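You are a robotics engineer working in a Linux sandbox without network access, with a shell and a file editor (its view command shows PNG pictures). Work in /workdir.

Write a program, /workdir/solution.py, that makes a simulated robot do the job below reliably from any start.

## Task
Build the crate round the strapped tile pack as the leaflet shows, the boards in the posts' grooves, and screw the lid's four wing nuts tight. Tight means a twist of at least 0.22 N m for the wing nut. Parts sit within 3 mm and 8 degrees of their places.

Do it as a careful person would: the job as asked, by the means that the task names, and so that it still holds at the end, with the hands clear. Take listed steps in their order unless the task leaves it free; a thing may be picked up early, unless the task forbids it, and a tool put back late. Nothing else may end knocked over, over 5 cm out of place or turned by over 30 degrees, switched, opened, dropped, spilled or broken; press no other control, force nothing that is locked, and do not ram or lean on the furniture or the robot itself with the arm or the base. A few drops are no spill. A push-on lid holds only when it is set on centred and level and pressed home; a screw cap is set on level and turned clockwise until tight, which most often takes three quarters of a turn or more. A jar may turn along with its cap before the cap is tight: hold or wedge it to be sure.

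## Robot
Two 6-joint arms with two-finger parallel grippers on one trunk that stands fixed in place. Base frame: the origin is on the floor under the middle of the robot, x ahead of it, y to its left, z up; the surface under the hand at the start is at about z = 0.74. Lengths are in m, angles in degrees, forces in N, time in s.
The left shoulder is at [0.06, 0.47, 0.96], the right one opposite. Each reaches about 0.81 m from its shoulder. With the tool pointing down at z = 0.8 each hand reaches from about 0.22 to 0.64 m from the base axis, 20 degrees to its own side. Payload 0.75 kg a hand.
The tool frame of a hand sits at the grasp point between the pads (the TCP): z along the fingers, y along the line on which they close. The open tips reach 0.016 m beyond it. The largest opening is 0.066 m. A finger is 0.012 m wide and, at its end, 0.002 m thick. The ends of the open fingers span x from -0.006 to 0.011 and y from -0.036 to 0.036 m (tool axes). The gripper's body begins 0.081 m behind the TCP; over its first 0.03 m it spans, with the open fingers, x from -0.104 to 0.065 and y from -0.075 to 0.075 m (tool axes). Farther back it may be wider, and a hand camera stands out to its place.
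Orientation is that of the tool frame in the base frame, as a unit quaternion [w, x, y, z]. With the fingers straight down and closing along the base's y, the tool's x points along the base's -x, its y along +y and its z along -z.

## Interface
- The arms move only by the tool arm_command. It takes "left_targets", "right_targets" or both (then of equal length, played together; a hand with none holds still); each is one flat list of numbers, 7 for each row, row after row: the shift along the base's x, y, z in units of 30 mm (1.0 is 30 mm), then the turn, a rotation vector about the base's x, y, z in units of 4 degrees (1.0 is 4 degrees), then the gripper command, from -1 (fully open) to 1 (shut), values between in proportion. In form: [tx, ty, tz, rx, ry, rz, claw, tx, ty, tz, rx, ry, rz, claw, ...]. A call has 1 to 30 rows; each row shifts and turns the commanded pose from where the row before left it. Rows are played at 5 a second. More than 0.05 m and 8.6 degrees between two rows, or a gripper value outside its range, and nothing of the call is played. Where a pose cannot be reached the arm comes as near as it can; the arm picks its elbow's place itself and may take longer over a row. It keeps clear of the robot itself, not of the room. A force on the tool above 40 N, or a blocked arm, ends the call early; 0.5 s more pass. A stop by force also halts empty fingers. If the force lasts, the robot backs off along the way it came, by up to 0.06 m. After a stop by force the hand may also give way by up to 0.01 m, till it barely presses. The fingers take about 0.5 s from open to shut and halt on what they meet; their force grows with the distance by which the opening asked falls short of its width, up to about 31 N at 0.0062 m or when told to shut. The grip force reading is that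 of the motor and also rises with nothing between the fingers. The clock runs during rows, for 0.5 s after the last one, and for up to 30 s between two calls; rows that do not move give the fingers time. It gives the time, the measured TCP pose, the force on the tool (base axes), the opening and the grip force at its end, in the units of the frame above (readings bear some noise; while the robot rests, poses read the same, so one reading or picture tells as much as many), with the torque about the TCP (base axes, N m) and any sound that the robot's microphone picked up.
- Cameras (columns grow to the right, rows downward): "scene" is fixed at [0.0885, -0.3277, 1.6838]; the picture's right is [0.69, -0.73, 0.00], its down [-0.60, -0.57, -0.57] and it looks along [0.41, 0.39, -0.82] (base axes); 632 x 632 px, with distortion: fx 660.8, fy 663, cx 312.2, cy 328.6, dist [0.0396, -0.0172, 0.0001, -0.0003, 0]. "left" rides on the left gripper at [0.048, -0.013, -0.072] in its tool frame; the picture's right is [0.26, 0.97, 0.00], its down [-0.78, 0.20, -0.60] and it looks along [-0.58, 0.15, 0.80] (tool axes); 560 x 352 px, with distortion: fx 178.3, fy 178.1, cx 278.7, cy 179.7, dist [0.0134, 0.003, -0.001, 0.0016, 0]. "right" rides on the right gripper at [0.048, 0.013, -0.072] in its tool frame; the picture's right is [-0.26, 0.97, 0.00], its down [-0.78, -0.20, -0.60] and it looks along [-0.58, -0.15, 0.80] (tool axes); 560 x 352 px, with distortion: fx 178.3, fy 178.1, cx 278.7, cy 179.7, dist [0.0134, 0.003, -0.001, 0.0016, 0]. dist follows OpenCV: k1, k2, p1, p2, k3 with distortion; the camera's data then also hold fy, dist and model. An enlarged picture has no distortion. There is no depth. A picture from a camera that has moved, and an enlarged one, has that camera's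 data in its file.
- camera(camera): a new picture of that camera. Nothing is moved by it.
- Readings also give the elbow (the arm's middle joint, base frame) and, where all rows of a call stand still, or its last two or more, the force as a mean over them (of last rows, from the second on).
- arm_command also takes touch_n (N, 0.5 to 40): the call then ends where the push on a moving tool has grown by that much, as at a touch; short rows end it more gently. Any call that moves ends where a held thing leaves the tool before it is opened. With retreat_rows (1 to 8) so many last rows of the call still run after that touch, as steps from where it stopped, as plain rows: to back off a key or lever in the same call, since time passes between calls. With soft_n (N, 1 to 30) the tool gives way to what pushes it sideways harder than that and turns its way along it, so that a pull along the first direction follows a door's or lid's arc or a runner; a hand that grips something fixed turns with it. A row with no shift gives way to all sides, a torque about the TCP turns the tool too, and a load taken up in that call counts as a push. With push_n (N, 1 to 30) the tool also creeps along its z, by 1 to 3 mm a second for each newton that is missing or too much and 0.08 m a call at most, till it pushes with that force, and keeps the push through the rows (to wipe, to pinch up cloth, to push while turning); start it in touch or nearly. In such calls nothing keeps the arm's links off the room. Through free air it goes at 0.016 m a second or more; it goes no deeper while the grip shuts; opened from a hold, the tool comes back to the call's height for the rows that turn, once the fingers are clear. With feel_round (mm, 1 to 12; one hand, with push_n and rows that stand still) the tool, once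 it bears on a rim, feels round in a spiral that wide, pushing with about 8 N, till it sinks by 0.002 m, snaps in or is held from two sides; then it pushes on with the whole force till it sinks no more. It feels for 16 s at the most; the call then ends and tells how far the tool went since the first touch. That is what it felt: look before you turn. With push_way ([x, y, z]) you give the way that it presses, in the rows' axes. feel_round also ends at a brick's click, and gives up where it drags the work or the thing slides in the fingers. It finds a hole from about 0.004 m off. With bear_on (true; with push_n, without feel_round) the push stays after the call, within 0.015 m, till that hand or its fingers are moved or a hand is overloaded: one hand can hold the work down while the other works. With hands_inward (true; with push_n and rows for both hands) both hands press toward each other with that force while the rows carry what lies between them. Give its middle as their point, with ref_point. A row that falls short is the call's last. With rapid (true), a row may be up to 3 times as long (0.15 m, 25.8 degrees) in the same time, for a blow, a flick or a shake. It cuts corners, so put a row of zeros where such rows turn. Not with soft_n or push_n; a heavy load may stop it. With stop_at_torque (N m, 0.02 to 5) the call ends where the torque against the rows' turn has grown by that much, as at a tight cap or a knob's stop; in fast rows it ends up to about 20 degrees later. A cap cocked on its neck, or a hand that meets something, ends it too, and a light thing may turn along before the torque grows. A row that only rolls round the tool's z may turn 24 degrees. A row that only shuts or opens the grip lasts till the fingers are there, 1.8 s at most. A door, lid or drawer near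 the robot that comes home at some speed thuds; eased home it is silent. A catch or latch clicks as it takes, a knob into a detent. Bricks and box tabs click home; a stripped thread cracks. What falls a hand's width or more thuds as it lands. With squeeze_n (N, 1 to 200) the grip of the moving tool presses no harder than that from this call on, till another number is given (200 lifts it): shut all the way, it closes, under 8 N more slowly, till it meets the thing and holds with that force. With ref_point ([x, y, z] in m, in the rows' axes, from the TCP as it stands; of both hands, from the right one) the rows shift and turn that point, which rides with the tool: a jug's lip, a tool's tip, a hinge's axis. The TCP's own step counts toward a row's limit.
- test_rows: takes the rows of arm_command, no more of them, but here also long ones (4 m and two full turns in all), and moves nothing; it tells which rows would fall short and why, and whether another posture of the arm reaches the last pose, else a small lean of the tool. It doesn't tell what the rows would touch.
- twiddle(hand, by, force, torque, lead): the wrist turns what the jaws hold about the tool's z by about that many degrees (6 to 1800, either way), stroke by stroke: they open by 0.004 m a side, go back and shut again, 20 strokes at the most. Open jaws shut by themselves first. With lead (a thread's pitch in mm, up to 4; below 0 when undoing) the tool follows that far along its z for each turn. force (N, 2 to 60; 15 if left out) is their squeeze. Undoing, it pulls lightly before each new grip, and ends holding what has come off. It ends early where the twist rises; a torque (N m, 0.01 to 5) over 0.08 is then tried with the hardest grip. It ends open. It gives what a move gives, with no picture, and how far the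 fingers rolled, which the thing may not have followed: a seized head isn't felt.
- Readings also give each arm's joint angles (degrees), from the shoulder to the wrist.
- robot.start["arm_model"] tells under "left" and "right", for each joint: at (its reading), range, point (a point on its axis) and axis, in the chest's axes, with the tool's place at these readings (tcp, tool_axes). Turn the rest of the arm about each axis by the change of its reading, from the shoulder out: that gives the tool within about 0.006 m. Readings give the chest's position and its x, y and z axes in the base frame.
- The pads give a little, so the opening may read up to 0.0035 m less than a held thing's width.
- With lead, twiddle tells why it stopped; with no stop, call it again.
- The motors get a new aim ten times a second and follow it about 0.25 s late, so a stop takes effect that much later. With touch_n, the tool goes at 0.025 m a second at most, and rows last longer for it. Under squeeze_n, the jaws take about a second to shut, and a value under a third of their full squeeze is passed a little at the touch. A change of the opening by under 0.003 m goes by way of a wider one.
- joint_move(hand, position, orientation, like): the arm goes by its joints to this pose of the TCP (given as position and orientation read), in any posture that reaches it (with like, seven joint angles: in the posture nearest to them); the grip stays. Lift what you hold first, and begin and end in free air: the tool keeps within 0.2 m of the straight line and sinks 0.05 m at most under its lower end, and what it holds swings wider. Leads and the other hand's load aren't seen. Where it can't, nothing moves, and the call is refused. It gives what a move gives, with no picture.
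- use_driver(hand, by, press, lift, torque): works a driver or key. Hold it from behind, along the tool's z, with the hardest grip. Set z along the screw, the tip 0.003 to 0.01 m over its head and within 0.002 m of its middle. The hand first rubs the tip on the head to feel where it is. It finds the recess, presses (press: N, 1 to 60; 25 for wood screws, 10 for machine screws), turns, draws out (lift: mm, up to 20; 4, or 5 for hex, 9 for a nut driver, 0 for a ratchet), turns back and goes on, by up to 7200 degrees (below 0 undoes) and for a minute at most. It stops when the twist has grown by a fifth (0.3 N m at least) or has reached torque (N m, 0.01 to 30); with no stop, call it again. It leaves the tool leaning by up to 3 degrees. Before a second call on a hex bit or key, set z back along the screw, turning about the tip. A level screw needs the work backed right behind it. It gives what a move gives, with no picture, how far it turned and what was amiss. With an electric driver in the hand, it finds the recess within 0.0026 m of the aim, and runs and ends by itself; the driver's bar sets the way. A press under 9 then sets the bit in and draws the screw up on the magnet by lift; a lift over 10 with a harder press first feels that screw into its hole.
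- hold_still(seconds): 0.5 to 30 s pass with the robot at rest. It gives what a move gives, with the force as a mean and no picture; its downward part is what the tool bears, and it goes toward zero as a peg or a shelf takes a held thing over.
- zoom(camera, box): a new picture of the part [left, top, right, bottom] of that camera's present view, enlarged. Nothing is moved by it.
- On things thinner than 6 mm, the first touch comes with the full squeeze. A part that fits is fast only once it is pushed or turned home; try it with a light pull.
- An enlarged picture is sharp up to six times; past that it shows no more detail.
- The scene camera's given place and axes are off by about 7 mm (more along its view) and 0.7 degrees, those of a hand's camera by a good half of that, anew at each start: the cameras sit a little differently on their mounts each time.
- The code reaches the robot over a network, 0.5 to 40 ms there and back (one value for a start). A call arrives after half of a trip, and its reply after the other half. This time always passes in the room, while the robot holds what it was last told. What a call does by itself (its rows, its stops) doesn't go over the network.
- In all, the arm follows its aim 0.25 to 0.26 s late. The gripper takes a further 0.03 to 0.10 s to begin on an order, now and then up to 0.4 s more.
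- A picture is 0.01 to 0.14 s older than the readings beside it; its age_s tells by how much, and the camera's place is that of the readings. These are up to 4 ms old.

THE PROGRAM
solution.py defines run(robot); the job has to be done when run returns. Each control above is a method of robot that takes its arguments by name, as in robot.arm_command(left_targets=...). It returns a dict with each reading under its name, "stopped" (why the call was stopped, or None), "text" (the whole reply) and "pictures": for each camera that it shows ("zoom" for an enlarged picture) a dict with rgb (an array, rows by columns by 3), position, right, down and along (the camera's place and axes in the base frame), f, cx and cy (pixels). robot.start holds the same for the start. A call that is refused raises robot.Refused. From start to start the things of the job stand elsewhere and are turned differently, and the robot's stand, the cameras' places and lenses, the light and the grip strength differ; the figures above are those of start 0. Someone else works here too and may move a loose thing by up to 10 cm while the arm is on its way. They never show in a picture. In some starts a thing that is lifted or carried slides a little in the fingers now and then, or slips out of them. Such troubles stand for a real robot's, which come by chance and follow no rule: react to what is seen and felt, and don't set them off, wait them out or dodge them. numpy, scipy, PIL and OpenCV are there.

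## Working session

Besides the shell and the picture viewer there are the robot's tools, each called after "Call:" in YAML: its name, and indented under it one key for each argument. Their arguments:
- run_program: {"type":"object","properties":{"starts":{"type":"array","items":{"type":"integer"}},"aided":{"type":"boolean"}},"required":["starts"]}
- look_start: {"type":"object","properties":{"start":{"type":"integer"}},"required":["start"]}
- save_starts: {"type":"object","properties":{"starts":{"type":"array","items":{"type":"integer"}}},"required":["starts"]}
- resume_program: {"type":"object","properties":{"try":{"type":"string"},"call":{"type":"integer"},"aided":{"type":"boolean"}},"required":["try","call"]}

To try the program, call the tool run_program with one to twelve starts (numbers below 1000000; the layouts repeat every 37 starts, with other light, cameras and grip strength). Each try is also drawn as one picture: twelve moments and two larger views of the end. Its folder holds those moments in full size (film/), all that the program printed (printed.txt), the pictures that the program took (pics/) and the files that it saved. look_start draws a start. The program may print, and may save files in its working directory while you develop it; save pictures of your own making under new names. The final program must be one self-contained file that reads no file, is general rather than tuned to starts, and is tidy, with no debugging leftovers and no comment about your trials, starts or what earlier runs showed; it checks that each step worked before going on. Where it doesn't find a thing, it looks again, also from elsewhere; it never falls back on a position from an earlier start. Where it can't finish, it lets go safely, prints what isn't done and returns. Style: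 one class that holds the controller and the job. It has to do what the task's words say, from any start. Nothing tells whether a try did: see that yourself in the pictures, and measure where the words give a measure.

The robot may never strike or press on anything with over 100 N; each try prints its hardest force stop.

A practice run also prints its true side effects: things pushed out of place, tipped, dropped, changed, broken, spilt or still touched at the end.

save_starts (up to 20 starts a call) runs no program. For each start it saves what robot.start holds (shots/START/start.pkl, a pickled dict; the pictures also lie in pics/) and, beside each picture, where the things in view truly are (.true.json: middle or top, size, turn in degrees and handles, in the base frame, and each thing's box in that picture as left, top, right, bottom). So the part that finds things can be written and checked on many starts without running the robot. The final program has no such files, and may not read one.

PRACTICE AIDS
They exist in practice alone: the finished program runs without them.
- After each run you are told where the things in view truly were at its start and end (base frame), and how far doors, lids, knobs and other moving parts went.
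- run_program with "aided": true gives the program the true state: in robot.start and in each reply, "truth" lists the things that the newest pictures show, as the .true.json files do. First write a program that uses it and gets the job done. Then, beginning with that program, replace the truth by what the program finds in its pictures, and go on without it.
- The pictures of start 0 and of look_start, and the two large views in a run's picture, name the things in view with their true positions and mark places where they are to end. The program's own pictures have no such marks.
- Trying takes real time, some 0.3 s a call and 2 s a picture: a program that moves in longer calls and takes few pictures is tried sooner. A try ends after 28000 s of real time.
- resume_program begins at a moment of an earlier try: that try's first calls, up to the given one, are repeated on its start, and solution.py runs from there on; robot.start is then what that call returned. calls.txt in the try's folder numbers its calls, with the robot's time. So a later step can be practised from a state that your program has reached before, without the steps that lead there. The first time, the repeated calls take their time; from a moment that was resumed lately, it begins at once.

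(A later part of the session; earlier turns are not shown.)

View /workdir/dev/a.png

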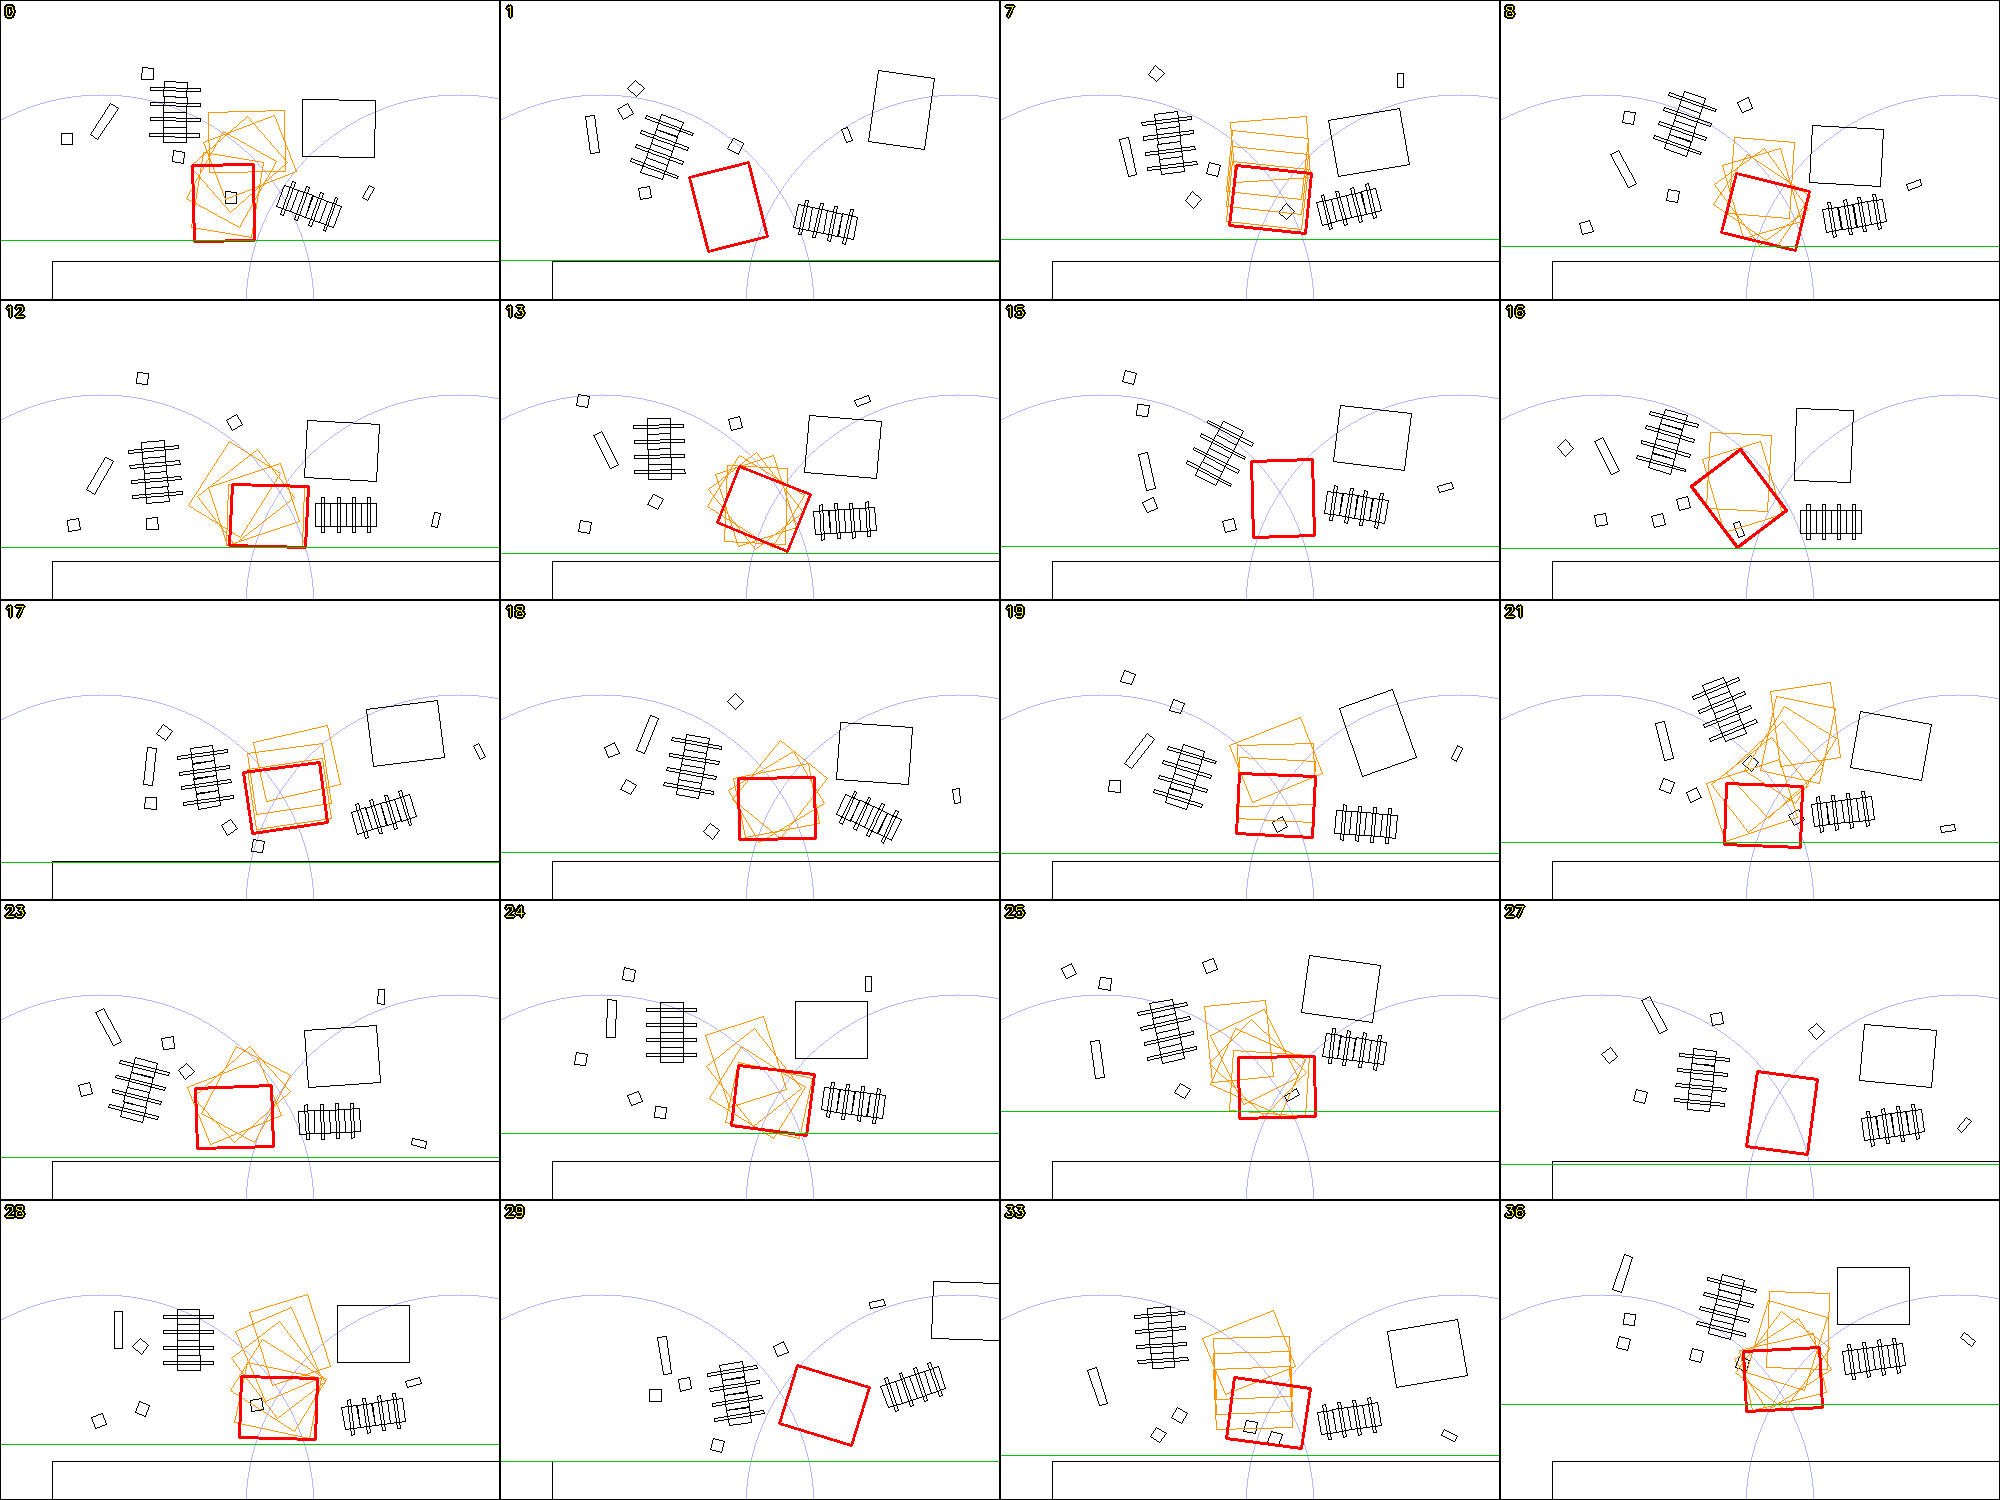

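```bash
cd /workdir; wc -l src/*; cat src/a_geometry.py src/b_shapes.py
```

```text
  174 src/a_geometry.py
  154 src/b_shapes.py
    1 src/build.sh
  314 src/c_vision.py
  148 src/d_room.py
  230 src/e_control.py
  187 src/f_look.py
  251 src/g_handle.py
  193 src/h_job.py
 1652 total
"""Builds the tile crate with two soft arms, guided by the hand cameras."""
import functools
import itertools
from types import SimpleNamespace as Record

import cv2
import numpy as np
from scipy.sparse import coo_matrix, csgraph

MM = 0.001
DEG = np.pi / 180
UP = np.array([0.0, 0.0, 1.0])
TABLE = 0.74
HANDS = ("left", "right")
WORK_AREA = np.array([[0.15, -0.7], [0.88, 0.78]])

SHOULDER = {"left": np.array([0.06, 0.47, 0.96]), "right": np.array([0.06, -0.47, 0.96])}
JOINT_SIGNS = {"left": np.array([-1, 1, 1, -1, 1, -1]), "right": np.ones(6)}
UPPER_ARM, FOREARM, HAND_LENGTH, ARM_BEND = 0.30585, 0.3, 0.1997, np.arctan2(0.05955, 0.3)
JOINT_LOW = np.array([-150, -95, 33, -120, 15, -166]) * DEG
JOINT_HIGH = np.array([150, 66, 165, 120, 120, 166]) * DEG


# ---------------------------------------------------------------- poses and arm kinematics

def rotation(vector):
    return cv2.Rodrigues(np.asarray(vector, float))[0]


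def rotation_vector(R):
    """Rotation vector of R, exact also for very small turns."""
    v = np.array([R[2, 1] - R[1, 2], R[0, 2] - R[2, 0], R[1, 0] - R[0, 1]]) / 2
    return v if np.linalg.norm(v) < 1e-3 and np.trace(R) > 0 else cv2.Rodrigues(R)[0].ravel()


def turn_y(a):
    c, s = np.cos(a), np.sin(a)
    return np.array([[c, 0, s], [0, 1, 0], [-s, 0, c]])


def turn_z(a):
    c, s = np.cos(a), np.sin(a)
    return np.array([[c, -s, 0], [s, c, 0], [0, 0, 1]])


def pose(place=(0, 0, 0), R=None):
    T = np.eye(4)
    T[:3, 3] = place
    if R is not None:
        T[:3, :3] = R
    return T


def inverse(T):
    return pose(-T[:3, :3].T @ T[:3, 3], T[:3, :3].T)


def apply(T, points):
    return np.asarray(points) @ T[:3, :3].T + T[:3, 3]


def raised(T, height):
    return pose(UP * height) @ T


def on_table(x, y, yaw):
    return pose([x, y, TABLE], turn_z(yaw))


def yaw_of(T):
    return np.arctan2(T[1, 0], T[0, 0])


def levelled(T, foot=0.0):
    """The pose set upright, that high above the table."""
    return raised(on_table(*T[:2, 3], yaw_of(T)), foot)


def wrapped(angle, period=2 * np.pi):
    return (angle + period / 2) % period - period / 2


def unit(v):
    return v / np.linalg.norm(v)


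def small_pose(x):
    return pose(x[:3], rotation(x[3:]))


def pose_change(T):
    return np.r_[T[:3, 3], rotation_vector(T[:3, :3])]


def between(A, B, share):
    turn = rotation_vector(B[:3, :3] @ A[:3, :3].T)
    return pose(A[:3, 3] + (B[:3, 3] - A[:3, 3]) * share, rotation(turn * share) @ A[:3, :3])


def apart(A, B):
    """Distance and angle between two poses."""
    x = pose_change(inverse(A) @ B)
    return np.linalg.norm(x[:3]), np.linalg.norm(x[3:])


def pointing(place, heading, tilt):
    """Tool pose whose fingers point down, leaning by tilt toward the heading."""
    return pose(place, turn_z(heading) @ turn_y(np.pi - tilt))


def arm_chain(stand, q):
    """Tool pose, elbow, wrist and the six joint axes of the arm whose shoulder has the pose stand."""
    waist = stand[:3, :3] @ turn_z(q[0])
    elbow = stand[:3, 3] + (waist @ turn_y(q[1] + ARM_BEND))[:, 2] * UPPER_ARM
    forearm = waist @ turn_y(q[1] + q[2])
    wrist = elbow + forearm[:, 2] * FOREARM
    rolled = forearm @ turn_z(q[3])
    R = rolled @ turn_y(q[4]) @ turn_z(q[5])
    axes = np.array([waist[:, 2], waist[:, 1], waist[:, 1], forearm[:, 2], rolled[:, 1], R[:, 2]])
    return pose(wrist + R[:, 2] * HAND_LENGTH, R), elbow, wrist, axes


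def tool_at(stand, q):
    return arm_chain(stand, q)[0]


def joints_for(stand, T):
    """Elbow-up joint angles for the tool pose T; the arm is stretched toward a pose that is too far."""
    T = inverse(stand) @ T
    wrist = T[:3, 3] - HAND_LENGTH * T[:3, 2]
    d = min(max(np.linalg.norm(wrist), 0.02), UPPER_ARM + FOREARM - 1e-6)
    lean = np.arctan2(np.hypot(wrist[0], wrist[1]), wrist[2])
    waist = np.arctan2(wrist[1], wrist[0])
    shoulder = lean - np.arccos((UPPER_ARM ** 2 + d * d - FOREARM ** 2) / (2 * UPPER_ARM * d)) - ARM_BEND
    pitch = lean + np.arccos((FOREARM ** 2 + d * d - UPPER_ARM ** 2) / (2 * FOREARM * d))
    M = (turn_z(waist) @ turn_y(pitch)).T @ T[:3, :3]
    return np.array([waist, shoulder, pitch - shoulder, np.arctan2(M[1, 2], M[0, 2]),
                     np.arctan2(np.hypot(M[0, 2], M[1, 2]), M[2, 2]), np.arctan2(M[2, 1], -M[2, 0])])


def within_reach(q):
    return bool(((q > JOINT_LOW) & (q < JOINT_HIGH)).all())


def sag_and_play(q):
    """How far each joint hangs behind its aim by weight, and how far friction lets it stop to either side of that."""
    T, elbow, wrist, _ = arm_chain(pose(), q)
    at_elbow, at_wrist, at_tool = np.array([elbow, wrist, T[:3, 3]]) @ turn_z(q[0])[:, 0]
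    sag = [0, -2.5 * at_wrist - 0.6 * (at_tool - at_wrist), -1.3 * (at_wrist - at_elbow) - 0.5 * (at_tool - at_wrist), 0, 0, 0]
    return np.array(sag) * DEG, np.array([0.14, 0.6 + abs(at_wrist), 0.4, 0.14, 0.28, 0.13]) * DEG


def reading_pose(reply, hand):
    w, *v = reply[hand + "_orientation"]
    return pose(reply[hand + "_position"], rotation(unit(np.array(v)) * 2 * np.arctan2(np.linalg.norm(v), w)))


def reading_joints(reply, hand):
    """Joint angles that agree best with both the angles and the tool pose of a reply."""
    q = np.delete(reply[hand + "_joint angles"], 2) * DEG * JOINT_SIGNS[hand]
    (T, elbow, wrist, axes), read = arm_chain(pose(SHOULDER[hand]), q), reading_pose(reply, hand)
    levers = T[:3, 3] - np.array([SHOULDER[hand]] * 2 + [elbow] + [wrist] * 3)
    slopes = np.vstack([10 * np.cross(axes, levers).T, axes.T, np.eye(6)])
    errors = np.r_[10 * (read - T)[:3, 3], rotation_vector(read[:3, :3] @ T[:3, :3].T), np.zeros(6)]
    return q + np.linalg.lstsq(slopes, errors, rcond=None)[0]


def claw_for(gap):
    return float(np.clip(1 - 2 * gap / 0.066, -1, 1))


def picture_pose(picture):
    u, _, vt = np.linalg.svd(np.array([picture["right"], picture["down"], picture["along"]]).T)
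    return pose(picture["position"], u @ vt)


# ---------------------------------------------------------------- shapes of the parts (given in mm)

def rectangle(x0, x1, y0, y1):
    return [(x0, y0), (x1, y0), (x1, y1), (x0, y1)]


def prism(corners, z0, z1):
    """Edges of an upright prism."""
    sides = list(zip(corners, corners[1:] + corners[:1]))
    return [(*a, z, *b, z) for a, b in sides for z in (z0, z1)] + [(*a, z0, *a, z1) for a in corners]


def circle(x, y, z, radius, count=16):
    """A level circle as short tangents."""
    angles = np.arange(count) * 2 * np.pi / count
    return [(x + radius * c + 0.1 * s, y + radius * s - 0.1 * c, z, x + radius * c - 0.1 * s, y + radius * s + 0.1 * c, z)
            for c, s in zip(np.cos(angles), np.sin(angles))]


def solid(x0, x1, y0, y1, z0, z1):
    return min(x0, x1), min(y0, y1), min(z0, z1), max(x0, x1), max(y0, y1), max(z0, z1)


def box_corners(low, high):
    return np.array(list(itertools.product(*zip(low, high))))


def measured(points, tangents, solids, rods):
    low, high = solids[:, :3].min(0), solids[:, 3:].max(0)
    return Record(points=points, tangents=tangents, solids=solids, rods=rods, low=low, high=high,
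                  centre=(low + high) / 2, radius=np.linalg.norm(high - low) / 2, corners=box_corners(low, high))


def make_shape(edges, solids, spacing, rods=()):
    """Points along the edges with their directions, the solid boxes, and upright cylinders (x, y, z0, z1, r)."""
    edges = np.array(edges, float) * MM
    span = edges[:, 3:] - edges[:, :3]
    length = np.linalg.norm(span, axis=1)
    counts = np.maximum(1, np.round(length / (spacing * MM))).astype(int)
    index = np.repeat(np.arange(len(edges)), counts)
    share = np.concatenate([(np.arange(n) + 0.5) / n for n in counts])
    return measured(edges[index, :3] + span[index] * share[:, None], (span / length[:, None])[index],
                    np.array(solids, float) * MM, np.array(rods, float).reshape(-1, 5) * MM)


def joined(things):
    """One shape from things that stand square to each other; the first one gives the rods."""
    boxes = [apply(thing.T, thing.shape.solids.reshape(-1, 2, 3)) for thing in things]
    return measured(np.vstack([apply(thing.T, thing.shape.points) for thing in things]),
                    np.vstack([thing.shape.tangents @ thing.T[:3, :3].T for thing in things]),
                    np.vstack([np.c_[box.min(1), box.max(1)] for box in boxes]), things[0].shape.rods)


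def base_shape():
    edges = (prism(rectangle(-100, 100, -80, 80), 16.5, 27.9) + prism(rectangle(-58.5, 58.5, -21, 21), 28, 43.8)
             + prism(rectangle(-50.7, 50.7, -13.1, 13.1), 28, 43.8))
    solids, rods = [solid(-100, 100, -80, 80, 16.5, 27.9)], []
    for a in (-1, 1):
        edges += prism(rectangle(a * 59.6, a * 92.3, -79.8, 79.8), 0, 16.5)
        solids += [solid(a * 59.6, a * 92.3, -79.8, 79.8, 0, 16.5), solid(-58.5, 58.5, a * 13.1, a * 21, 27, 43.8),
                   solid(a * 50.7, a * 58.5, -21, 21, 27, 43.8)]
        for b in (-1, 1):
            x, y = 75 * a, 55 * b
            bracket = [(-8, 15.7), (15.7, 15.7), (15.7, -8), (18.4, -8), (18.4, 18.4), (-8, 18.4)]
            edges += prism([(x + a * u, y + b * v) for u, v in bracket], 28, 35.5) + circle(x, y, 151, 3, 8)
            solids += [solid(x - 2.6, x + 2.6, y - 2.6, y + 2.6, 28, 150.9),
                       solid(x - 8 * a, x + 18.4 * a, y + 15.7 * b, y + 18.4 * b, 27, 35.5),
                       solid(x + 15.7 * a, x + 18.4 * a, y - 8 * b, y + 18.4 * b, 27, 35.5)]
            rods.append((x, y, 28, 149, 3.7))
    return make_shape(edges, solids, 3, rods)


def post_shape():
    """The grooves are in the +x and +y faces."""
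    corners = [(-15, -15), (15, -15), (15, -4.6), (8, -4.6), (8, 4.6), (15, 4.6),
               (15, 15), (4.6, 15), (4.6, 8), (-4.6, 8), (-4.6, 15), (-15, 15)]
    edges = prism(corners, 0, 104) + circle(0, 0, 104, 4.5) + circle(0, 0, 0, 4.5)
    return make_shape(edges, [solid(-15, 8, -15, 8, 0, 104), solid(-15, 15, -15, -4.6, 0, 104),
                              solid(-15, -4.6, -15, 15, 0, 104), solid(4.6, 15, 4.6, 15, 0, 104)], 2.5)


def board_shape(length, chamfer=1.2):
    low, high = np.array([-length / 2, -4, 0]), np.array([length / 2, 4, 52])
    edges, solids = [], []
    for inset in chamfer * (1 - np.eye(3)):
        corners = box_corners(low + inset, high - inset)
        edges += [(*a, *b) for a, b in itertools.combinations(corners, 2) if (a != b).sum() == 1 and inset[a != b] > 0]
        solids.append((*corners[0], *corners[-1]))
    return make_shape(edges, solids, 2.5)


def rack_shape():
    """The stretch of a rack that holds one board."""
    solids = [solid(-30, 30, -20, 20, 0, 8), solid(-30, 30, -10.6, -4.6, 0, 22), solid(-30, 30, 4.6, 10.6, 0, 22)]
    return make_shape(prism(rectangle(-30, 30, -20, 20), 0, 8), solids, 4)


def pack_shape():
    edges = prism(rectangle(-49.3, 49.3, -11.7, 11.7), 0, 99.7)
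    for x in (-30, -22, 22, 30):
        edges += [(x, -12, 100, x, 12, 100), (x, -12, 0, x, -12, 100), (x, 12, 0, x, 12, 100)]
    return make_shape(edges, [solid(-49.3, 49.3, -11.7, 11.7, 0, 99.7)], 3)


def lid_shape():
    edges = prism(rectangle(-94.8, 94.8, -74.8, 74.8), 0.2, 7.9) + prism(rectangle(-34.5, 34.5, -10.8, 10.8), 8, 31.7)
    for x, y in itertools.product((-75, 75), (-55, 55)):
        edges += circle(x, y, 8, 4.9)
    return make_shape(edges, [solid(-94.8, 94.8, -74.8, 74.8, 0.2, 7.9), solid(-34.5, 34.5, -10.8, 10.8, 7, 31.7)], 3)


def nut_shape():
    """The wings stand out along x."""
    edges, solids = circle(0, 0, 8.5, 4.25, 20) + circle(0, 0, 8.5, 8.9, 28), [solid(-6.3, 6.3, -6.3, 6.3, 0, 8.4)]
    wing = [(6.3, 8.5), (12.5, 19.7), (17, 19.7), (19, 16), (19, 10)]
    for a in (-1, 1):
        edges += [(a * x0, y, z0, a * x1, y, z1) for (x0, z0), (x1, z1) in zip(wing, wing[1:]) for y in (-2.1, 2.1)]
        edges += [(a * 19, -2.1, 16, a * 19, 2.1, 16)]
        solids += [solid(a * 6.4, a * 12.5, -2.1, 2.1, 3, 9.5), solid(a * 12.5, a * 17, -2.1, 2.1, 7, 19.7),
                   solid(a * 10, a * 19, -2.1, 2.1, 9, 15), solid(-3, 3, 0, a * 8.3, 0, 8.4)]
    return make_shape(edges, solids, 1.2)


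def leaflet_shape():
    def on_face(y, up):
        return up * 0.52, y, up * 0.854

    edges = [(*on_face(-y, up), *on_face(y, up)) for y, up in ((211, 1), (203, 96), (203, 184), (203, 271), (211, 301))]
    edges += [(*on_face(y, 0), *on_face(y, 301)) for y in (-211, 211)]
    return make_shape(edges, [solid(up * 0.52 + 2, 313 - up * 0.52, -210, 210, 0, up * 0.854) for up in range(10, 299, 16)], 8)


def plate_shape():
    """The robot's own plate, which carries the arms, in the base frame."""
    return make_shape([(180, -600, 835, 180, 600, 835)], [solid(0, 181, -600, 600, 760, 836)], 100)


@functools.lru_cache(maxsize=None)
def gripper_shape(opening):
    """The gripper in the tool's axes, with the fingers that many mm apart."""
    profile = [(16, -3, 8, 2), (8, -6, 9, 6), (0, -9, 10, 10), (-10, -14, 12.5, 15), (-20, -19, 15, 20),
               (-30, -24, 18, 25), (-42, -31, 27, 28), (-56, -31, 27, 28), (-73, -25, 19, 28)]
    levels = np.r_[np.arange(16, -32, -4), -37, -44, -56, -73]
    x0, x1, thick = (np.interp(-levels, [-row[0] for row in profile], [row[k] for row in profile]) for k in (1, 2, 3))
    solids = [solid(x0[k], x1[k], side * opening / 2, side * (opening / 2 + thick[k]), levels[k], levels[k - 1])
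              for k in range(1, len(levels)) for side in (-1, 1)]
    edges = [edge for box in solids for edge in prism(rectangle(box[0], box[3], box[1], box[4]), box[2], box[5])[1:8:2]]
    body = [solid(-26, 18, -75, 75, -100, -73), solid(15, 66, -25, 25, -95, -73), solid(-43, 20, -32, 32, -230, -100),
            solid(-116, -40, -28, 28, -140, -97)]
    for x0, y0, z0, x1, y1, z1 in body:
        edges += prism(rectangle(x0, x1, y0, y1), z0, z1) + [(x, y0, z1, x, y1, z1) for x in np.arange(x0 + 11, x1, 11)]
    return make_shape(edges, solids + body, 7)
```

```bash
cd /workdir; cat src/c_vision.py
```

```text
# ---------------------------------------------------------------- fitting shapes to pictures

def make_view(picture, camera, screens=(), doubt=None):
    """An undistorted picture with its gradients, the camera's pose and its doubt, and the things that hide parts of it."""
    lab = cv2.cvtColor(picture["rgb"].astype(np.float32) / 255, cv2.COLOR_RGB2Lab)
    gx, gy = gradients(lab)
    return Record(rgb=picture["rgb"], lab=lab, gx=gx, gy=gy, camera=camera, doubt=doubt, screens=list(screens),
                  focal=picture["f"], middle=np.array([picture["cx"], picture["cy"]]), size=np.array(lab.shape[1::-1]))


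def gradients(lab):
    smooth = cv2.GaussianBlur(lab, (0, 0), 0.6)
    return cv2.Sobel(smooth, -1, 1, 0, scale=1 / 8), cv2.Sobel(smooth, -1, 0, 1, scale=1 / 8)


def pixels(view, points):
    """Pixels of points that are given in the camera's axes."""
    return view.middle + view.focal * points[..., :2] / np.maximum(points[..., 2:], 1e-3)


def blocked(points, eye, solids, shrink):
    """Which sight lines from the eye to the points pass through one of the boxes."""
    ray = points - eye
    ray[np.abs(ray) < 1e-9] = 1e-9
    t0 = (solids[None, :, :3] + shrink - eye) / ray[:, None]
    t1 = (solids[None, :, 3:] - shrink - eye) / ray[:, None]
    near, far = np.minimum(t0, t1).max(2), np.maximum(t0, t1).min(2)
    return ((near < far) & (near < 1) & (near > 0)).any(1)


def outline(shape, eye):
    """Edge points and directions of a shape, with the flanks of its cylinders as seen from the eye."""
    points, tangents = [shape.points], [shape.tangents]
    for x, y, z0, z1, radius in shape.rods:
        way = eye[:2] - [x, y]
        flank = np.arccos(min(radius / np.hypot(*way), 1))
        heights = np.arange(z1 - MM, z0, -2.5 * MM)
        for a in np.arctan2(way[1], way[0]) + np.array([-flank, flank]):
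            points.append(np.c_[np.tile([x + radius * np.cos(a), y + radius * np.sin(a)], (len(heights), 1)), heights])
            tangents.append(np.tile(UP, (len(heights), 1)))
    return np.vstack(points), np.vstack(tangents)


def seen_edges(view, shape, T, others=()):
    """The edge points of a shape at T that the view shows: their places, pixels and normals in the picture."""
    M = inverse(view.camera) @ T
    eye = inverse(M)[:3, 3]
    points, tangents = outline(shape, eye)
    local = apply(M, points)
    uv = pixels(view, local)
    along = pixels(view, local + tangents @ M[:3, :3].T * 1e-4) - uv
    length = np.linalg.norm(along, axis=1) + 1e-12
    keep = (local[:, 2] > 0.01) & (uv > 2).all(1) & (uv < view.size - 3).all(1)
    keep &= length * local[:, 2] > 0.15e-4 * view.focal
    keep[keep] = ~blocked(points[keep], eye, shape.solids, 0.15 * MM)
    for other in itertools.chain(view.screens, others):
        N = inverse(other.T) @ T
        start, end = apply(N, eye), apply(N, shape.centre)
        share = np.clip((other.shape.centre - start) @ (end - start) / ((end - start) @ (end - start)), 0, 1)
        if np.linalg.norm(start + share * (end - start) - other.shape.centre) < other.shape.radius + shape.radius:
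            keep[keep] = ~blocked(apply(N, points[keep]), start, other.shape.solids, 0.0)
    normals = np.c_[-along[:, 1], along[:, 0]] / length[:, None]
    return Record(points=points[keep], local=local[keep], uv=uv[keep], normals=normals[keep], R=M[:3, :3])


def edge_peaks(view, seen, reach):
    """Offsets and strengths of the picture's edges along the normals of the seen points."""
    steps = np.arange(-reach - 1, reach + 2)
    grid = (seen.uv[:, None] + seen.normals[:, None] * steps[None, :, None]).astype(np.float32)
    gx, gy = (cv2.remap(g, grid, None, cv2.INTER_LINEAR) for g in (view.gx, view.gy))
    nx, ny = seen.normals[:, 0, None, None], seen.normals[:, 1, None, None]
    across, along = np.linalg.norm(gx * nx + gy * ny, axis=2), np.linalg.norm(gy * nx - gx * ny, axis=2)
    before, here, after = across[:, :-2], across[:, 1:-1], across[:, 2:]
    peak = (here >= before) & (here > after)
    offsets = steps[1:-1] + np.where(peak, 0.5 * (before - after) / np.minimum(before - 2 * here + after, -1e-6), 0)
    strength = np.maximum(here - 1.5 * along[:, 1:-1], 0) * peak
    return offsets, strength ** 2 / (strength ** 2 + 4)


def edge_matches(view, thing, others, reach):
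    """The edges within reach of a thing's outline, and how the outline moves with the thing and with the camera."""
    seen = seen_edges(view, thing.shape, thing.T, others)
    if not len(seen.points):
        return None
    n, local = seen.normals, seen.local
    slope = np.c_[n, -(n * local[:, :2]).sum(1) / local[:, 2]] * view.focal / local[:, 2:]
    own, scale = slope @ seen.R, view.focal / np.median(local[:, 2])
    width = int(np.clip(np.ceil(reach * scale), 2, 40))
    offset, strength = edge_peaks(view, seen, width)
    levers, facing = seen.points - thing.shape.centre, own[:, :2] ** 2 / (own ** 2).sum(1, keepdims=True)
    return Record(by_thing=np.c_[own, np.cross(levers, own)], offset=offset, strength=strength,
                  sides=np.c_[facing * (levers[:, :2] > 0), facing * (levers[:, :2] < 0)],
                  by_camera=-np.c_[slope, np.cross(local, slope)], width=width, blur=max(0.8, 0.25 * MM * scale))


def fit_things(views, things, reaches=(4, 2, 1, 0.6), others=()):
    """Moves things, and the cameras that are in doubt, until the things' edges lie on those of the views.

    A thing's spread is how far it may lie from where it was: three shifts and three turns about its middle, in its own
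    axes. Each fit has the pose, the count of its edge points in view, the share of them that were found (score), that
    share on its weakest side, and the information matrix.
    """
    fits = [Record(shape=thing.shape, T=thing.T) for thing in things]
    views = [Record(**vars(view)) for view in views]
    doubt = next((view.doubt for view in views if view.doubt is not None), np.ones(6))
    stiffness = 1 / np.concatenate([thing.spread for thing in things] + [doubt]) ** 2
    moved = np.zeros(len(stiffness))
    for reach in reaches:
        matches = []
        for view, (k, fit) in itertools.product(views, enumerate(fits)):
            match = edge_matches(view, fit, [*others, *fits[:k], *fits[k + 1:]], reach * MM)
            if match:
                match.thing, match.J = k, np.zeros((len(match.offset), len(moved)))
                match.J[:, 6 * k:6 * k + 6] = match.by_thing
                match.J[:, -6:] = match.by_camera * (view.doubt is not None)
                matches.append(match)
        x = np.zeros(len(moved))
        for narrowing in np.geomspace(0.6, 0.15, 6):
            information, pull = np.diag(stiffness), -stiffness * moved
            for m in matches:
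                sigma = max(0.5, m.width * narrowing)
                weight = m.strength * np.exp(-(m.offset - (m.J @ x)[:, None]) ** 2 / (2 * sigma ** 2))
                total = weight.sum(1)
                trust = total / (total + 0.3) / (4 * sigma ** 2)
                information += m.J.T @ (m.J * trust[:, None])
                pull += m.J.T @ (trust * (weight * m.offset).sum(1) / (total + 1e-9))
            x = np.linalg.solve(information, pull)
        moved += x
        for fit, step in zip(fits, x.reshape(-1, 6)):
            fit.T = fit.T @ pose(fit.shape.centre) @ small_pose(step) @ pose(-fit.shape.centre)
        for view in views:
            view.camera = view.camera @ small_pose(x[-6:] * (view.doubt is not None))
    for k, fit in enumerate(fits):
        own = [m for m in matches if m.thing == k]
        found = np.concatenate([[], *((m.strength * np.exp(-(m.offset - (m.J @ x)[:, None]) ** 2 / (2 * m.blur ** 2))).max(1) for m in own)])
        sides = np.vstack([np.zeros((0, 4)), *(m.sides for m in own)])
        fit.count, fit.score, fit.weakest = len(found), found.sum() / max(len(found), 1), (found @ sides / (sides.sum(0) + 1)).min()
        fit.information, fit.views = information[6 * k:6 * k + 6, 6 * k:6 * k + 6], views
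    return fits


def fit_shape(views, shape, T, spread, reaches=(4, 2, 1, 0.6), others=()):
    return fit_things(views, [Record(shape=shape, T=T, spread=spread)], reaches, others)[0]


def spread_of(shift, height, tilt, yaw):
    """A spread from mm and degrees."""
    return np.array([shift * MM, shift * MM, height * MM, tilt * DEG, tilt * DEG, yaw * DEG])


def edge_layers(gx, gy, blur):
    """For eight directions, how much more edge there is near each pixel than round about."""
    layers, xx, xy, yy = [], (gx * gx).sum(2), (gx * gy).sum(2), (gy * gy).sum(2)
    for k in range(8):
        c, s = np.float32(np.cos(k * np.pi / 8)), np.float32(np.sin(k * np.pi / 8))
        across = np.clip(c * c * xx + 2 * c * s * xy + s * s * yy, 0, xx + yy)
        g = np.maximum(np.sqrt(across) - 1.5 * np.sqrt(xx + yy - across), 0)
        edge = cv2.GaussianBlur(cv2.dilate(g * g / (g * g + 9), np.ones((3, 3))), (0, 0), blur)
        layers.append(edge - 0.7 * cv2.blur(edge, (31, 31)))
    return np.array(layers)


def layer_of(normals):
    return np.round(np.arctan2(normals[:, 1], normals[:, 0]) / (np.pi / 8)).astype(int) % 8


def slid_poses(view, shape, T, radius, others=(), count=3):
    """The poses, turned about the camera by up to radius pixels, at which the shape lies best on the picture."""
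    seen = seen_edges(view, shape, T, others)
    if not len(seen.points):
        return []
    layers = np.pad(edge_layers(view.gx, view.gy, 2.0), ((0, 0), (radius, radius), (radius, radius)))
    votes = np.zeros((2 * radius + 1,) * 2, np.float32)
    for (u, v), k in zip(np.round(seen.uv).astype(int), layer_of(seen.normals)):
        votes += layers[k, v:v + 2 * radius + 1, u:u + 2 * radius + 1]
    rows, columns = np.nonzero(votes == cv2.dilate(votes, np.ones((9, 9))))
    start, poses = seen.uv.mean(0) - view.middle, []
    for i in np.argsort(-votes[rows, columns])[:count]:
        end = start + [columns[i] - radius, rows[i] - radius]
        turn = np.cross(unit(np.r_[start, view.focal]), unit(np.r_[end, view.focal]))
        poses.append(view.camera @ pose(R=rotation(turn)) @ inverse(view.camera) @ T)
    return poses


# ---------------------------------------------------------------- searching pictures for parts

def make_kind(shape, number, period, cell, least, colour=None, spots=(), foot=0.0):
    """A kind of part: how many there are, the turn after which it looks the same, and how it is recognised.

    cell is the grain of the search in mm, least the lowest score that counts, spots are places of the given colour.
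    """
    return Record(shape=shape, number=number, period=period * DEG, cell=cell * MM, least=least, colour=colour,
                  spots=np.array(spots, float).reshape(-1, 3) * MM, foot=foot * MM)


KINDS = {
    "base": make_kind(base_shape(), 1, 180, 2.5, 0.45, "wood", [(0, 50, 28), (0, -50, 28)]),
    "leaflet": make_kind(leaflet_shape(), 1, 60, 5, 0.35),
    "lid": make_kind(lid_shape(), 1, 180, 2.5, 0.45, "wood", [(60, 0, 8), (-60, 0, 8)]),
    "pack": make_kind(pack_shape(), 1, 180, 1.5, 0.4, "green", [(12, 0, 100), (-12, 0, 100)]),
    "post": make_kind(post_shape(), 4, 360, 1, 0.45, "wood", [(-9, -9, 104), (10, -10, 104), (-10, 10, 104)]),
    "long board": make_kind(board_shape(132), 4, 180, 1.3, 0.45, "wood", [(x, 0, 52) for x in (-58, -20, 20, 58)], 8),
    "short board": make_kind(board_shape(92), 4, 180, 1.3, 0.45, "wood", [(x, 0, 52) for x in (-38, 0, 38)], 8),
    "nut": make_kind(nut_shape(), 4, 180, 0.9, 0.3, "grey", [(0, 0, 8.5), (0, 6, 8.5), (0, -6, 8.5)]),
}
BASE, RACK, PLATE = KINDS["base"].shape, rack_shape(), plate_shape()
CRATE = make_shape(prism(rectangle(-100, 100, -80, 80), 0, 170), [solid(-100, 100, -80, 80, 0, 170)], 10)


def colour_mask(lab, colour):
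    richness = np.hypot(lab[..., 1], lab[..., 2]) / (lab[..., 0] + 16)
    if colour == "wood":
        return (richness > 0.24) & (lab[..., 2] > lab[..., 1])
    return lab[..., 1] < -1 if colour == "green" else richness < 0.27


def top_edges(shape, cell):
    """The level edges that show from above, thinned out, as points and normals for each of the main heights."""
    p, boxes = shape.points[:, None], shape.solids
    under = ((p[..., :2] > boxes[:, :2] - 0.5 * MM) & (p[..., :2] < boxes[:, 3:5] + 0.5 * MM)).all(2)
    keep = (np.abs(shape.tangents[:, 2]) < 0.01) & ~(under & (boxes[:, 5] > p[..., 2] + 2 * MM)).any(1)
    points, normals = shape.points[keep], shape.tangents[keep] @ turn_z(np.pi / 2)
    levels = np.round(points[:, 2] / (2 * cell))
    heights, counts = np.unique(levels, return_counts=True)
    stride = int(np.ceil(len(points) / 90))
    return [(points[levels == z][::stride], normals[levels == z][::stride]) for z in heights[counts > 0.1 * len(points)]]


def from_above(view, image, height, low, cell, size):
    """What the picture shows of a level plane, on a grid whose columns and rows run along x and y."""
    M = inverse(view.camera)
    K = np.array([[view.focal, 0, view.middle[0]], [0, view.focal, view.middle[1]], [0, 0, 1]])
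    H = K @ np.c_[M[:3, :2] * cell, apply(M, [*low, height])]
    return cv2.warpPerspective(image, H, size, flags=cv2.INTER_LINEAR | cv2.WARP_INVERSE_MAP)


def likely_poses(view, kind, area, taken=(), count=8):
    """The places and turns on the table, within an area (low and high corner), where the view looks most like the kind."""
    shape, cell, z = kind.shape, kind.cell, TABLE + kind.foot
    rays = np.c_[(box_corners((0, 0), view.size) - view.middle) / view.focal, np.ones(4)] @ view.camera[:3, :3].T
    spots = view.camera[:2, 3] + rays[:, :2] * (view.camera[2, 3] - z) / np.maximum(-rays[:, 2:], 0.05)
    low, high = np.maximum(area[0], spots.min(0) - 0.05), np.minimum(area[1], spots.max(0) + 0.05)
    if (high - low).min() < 4 * cell:
        return []
    border = int(np.hypot(*np.maximum(shape.high, -shape.low)[:2]) / cell) + 2
    columns, rows = ((high - low) / cell).astype(int).tolist()
    grid = (low - border * cell, cell, (columns + 2 * border, rows + 2 * border))
    shrink = cell * view.focal / np.linalg.norm(view.camera[:3, 3] - [*(low + high) / 2, z])
    lab = cv2.GaussianBlur(view.lab, (0, 0), max(0.3, 0.4 * shrink))

    def shifted(image, points):
        return [image[..., v:v + rows:2, u:u + columns:2] for u, v in np.round(points[:, :2] / cell).astype(int) + border]

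    templates = []
    for points, normals in top_edges(shape, cell):
        inside = cv2.erode(from_above(view, np.ones(lab.shape[:2], np.uint8), z + points[0, 2], *grid), np.ones((7, 7)))
        gx, gy = (g * inside[..., None] for g in gradients(from_above(view, lab, z + points[0, 2], *grid)))
        templates.append((points, normals, edge_layers(gx, gy, 1.0)))
    free = np.ones(grid[2][::-1], np.uint8)
    if kind.colour:
        painted = colour_mask(from_above(view, lab, z + kind.spots[0, 2], *grid), kind.colour)
        free = cv2.dilate(painted.astype(np.uint8), np.ones((3, 3)))
    for thing in taken:
        footprint = (apply(thing.T, thing.shape.corners)[:, :2] - grid[0]) / cell
        cv2.fillConvexPoly(free, cv2.convexHull(footprint.astype(np.int32)), 0)
    yaws = np.linspace(-0.5, 0.5, int(kind.period * border / 2.5), endpoint=False) * kind.period
    best, best_yaw = np.zeros((2, (rows + 1) // 2, (columns + 1) // 2), np.float32)
    for yaw in yaws:
        R, votes = turn_z(yaw).T, np.zeros_like(best)
        for points, normals, layers in templates:
            for piece, k in zip(shifted(layers, points @ R), layer_of(normals @ R)):
                votes += piece[k]
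        for piece in shifted(free, kind.spots @ R):
            votes *= piece
        best_yaw[votes > best] = yaw
        best = np.maximum(best, votes)
    floor = max(0.4 * best.max(), 0.1 * sum(len(points) for points, _, _ in templates))
    v, u = np.nonzero((best == cv2.dilate(best, np.ones((7, 7)))) & (best > floor))
    return [raised(on_table(*(low + 2 * cell * np.array([u[i], v[i]])), best_yaw[v[i], u[i]]), kind.foot)
            for i in np.argsort(-best[v, u])[:count]]


def overlapping(a, b):
    """Whether the middle or an end of one thing lies over the footprint of the other."""
    for one, other in ((a, b), (b, a)):
        probes = one.shape.centre + np.outer([-0.3, 0, 0.3], [one.shape.high[0] - one.shape.low[0], 0, 0])
        p = apply(inverse(other.T) @ one.T, probes)[:, :2]
        if ((p > other.shape.low[:2] - 4 * MM) & (p < other.shape.high[:2] + 4 * MM)).all(1).any():
            return True
    return False


def find_parts(view, kind, number, area, known=(), slack=1.0):
    """Up to that many places, apart from the known things, where a part of the kind may stand; the likeliest first.

    slack widens the heights and tilts allowed, for cameras whose poses are less sure.
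    """
    spread, grain = spread_of(8, 1.5 * slack, 0.4 * slack, 8), kind.cell / MM
    fits = [fit_shape([view], kind.shape, T, spread, (3 * grain * slack, 3 * grain, 2 * grain, grain, 0.6), known)
            for T in likely_poses(view, kind, area, known, number + 3)]
    chosen, size = [], len(kind.shape.points)
    for fit in sorted(fits, key=lambda fit: -fit.score * fit.count / (fit.count + 0.1 * size)):
        if fit.score > 0.7 * kind.least and fit.count > 0.15 * size and not any(overlapping(fit, other) for other in [*known, *chosen]):
            chosen.append(fit)
    return chosen[:number]


def closest_fit(view, kind, T, others, reaches):
    """The best fit of a part that stands at about T or, if it is a post, turned from there by quarter turns."""
    turns = range(4 if kind is KINDS["post"] else 1)
    fits = [fit_shape([view], kind.shape, T @ pose(R=turn_z(k * np.pi / 2)), spread_of(4, 1, 0.5, 4), reaches, others) for k in turns]
    return max(fits, key=lambda fit: fit.score)
```

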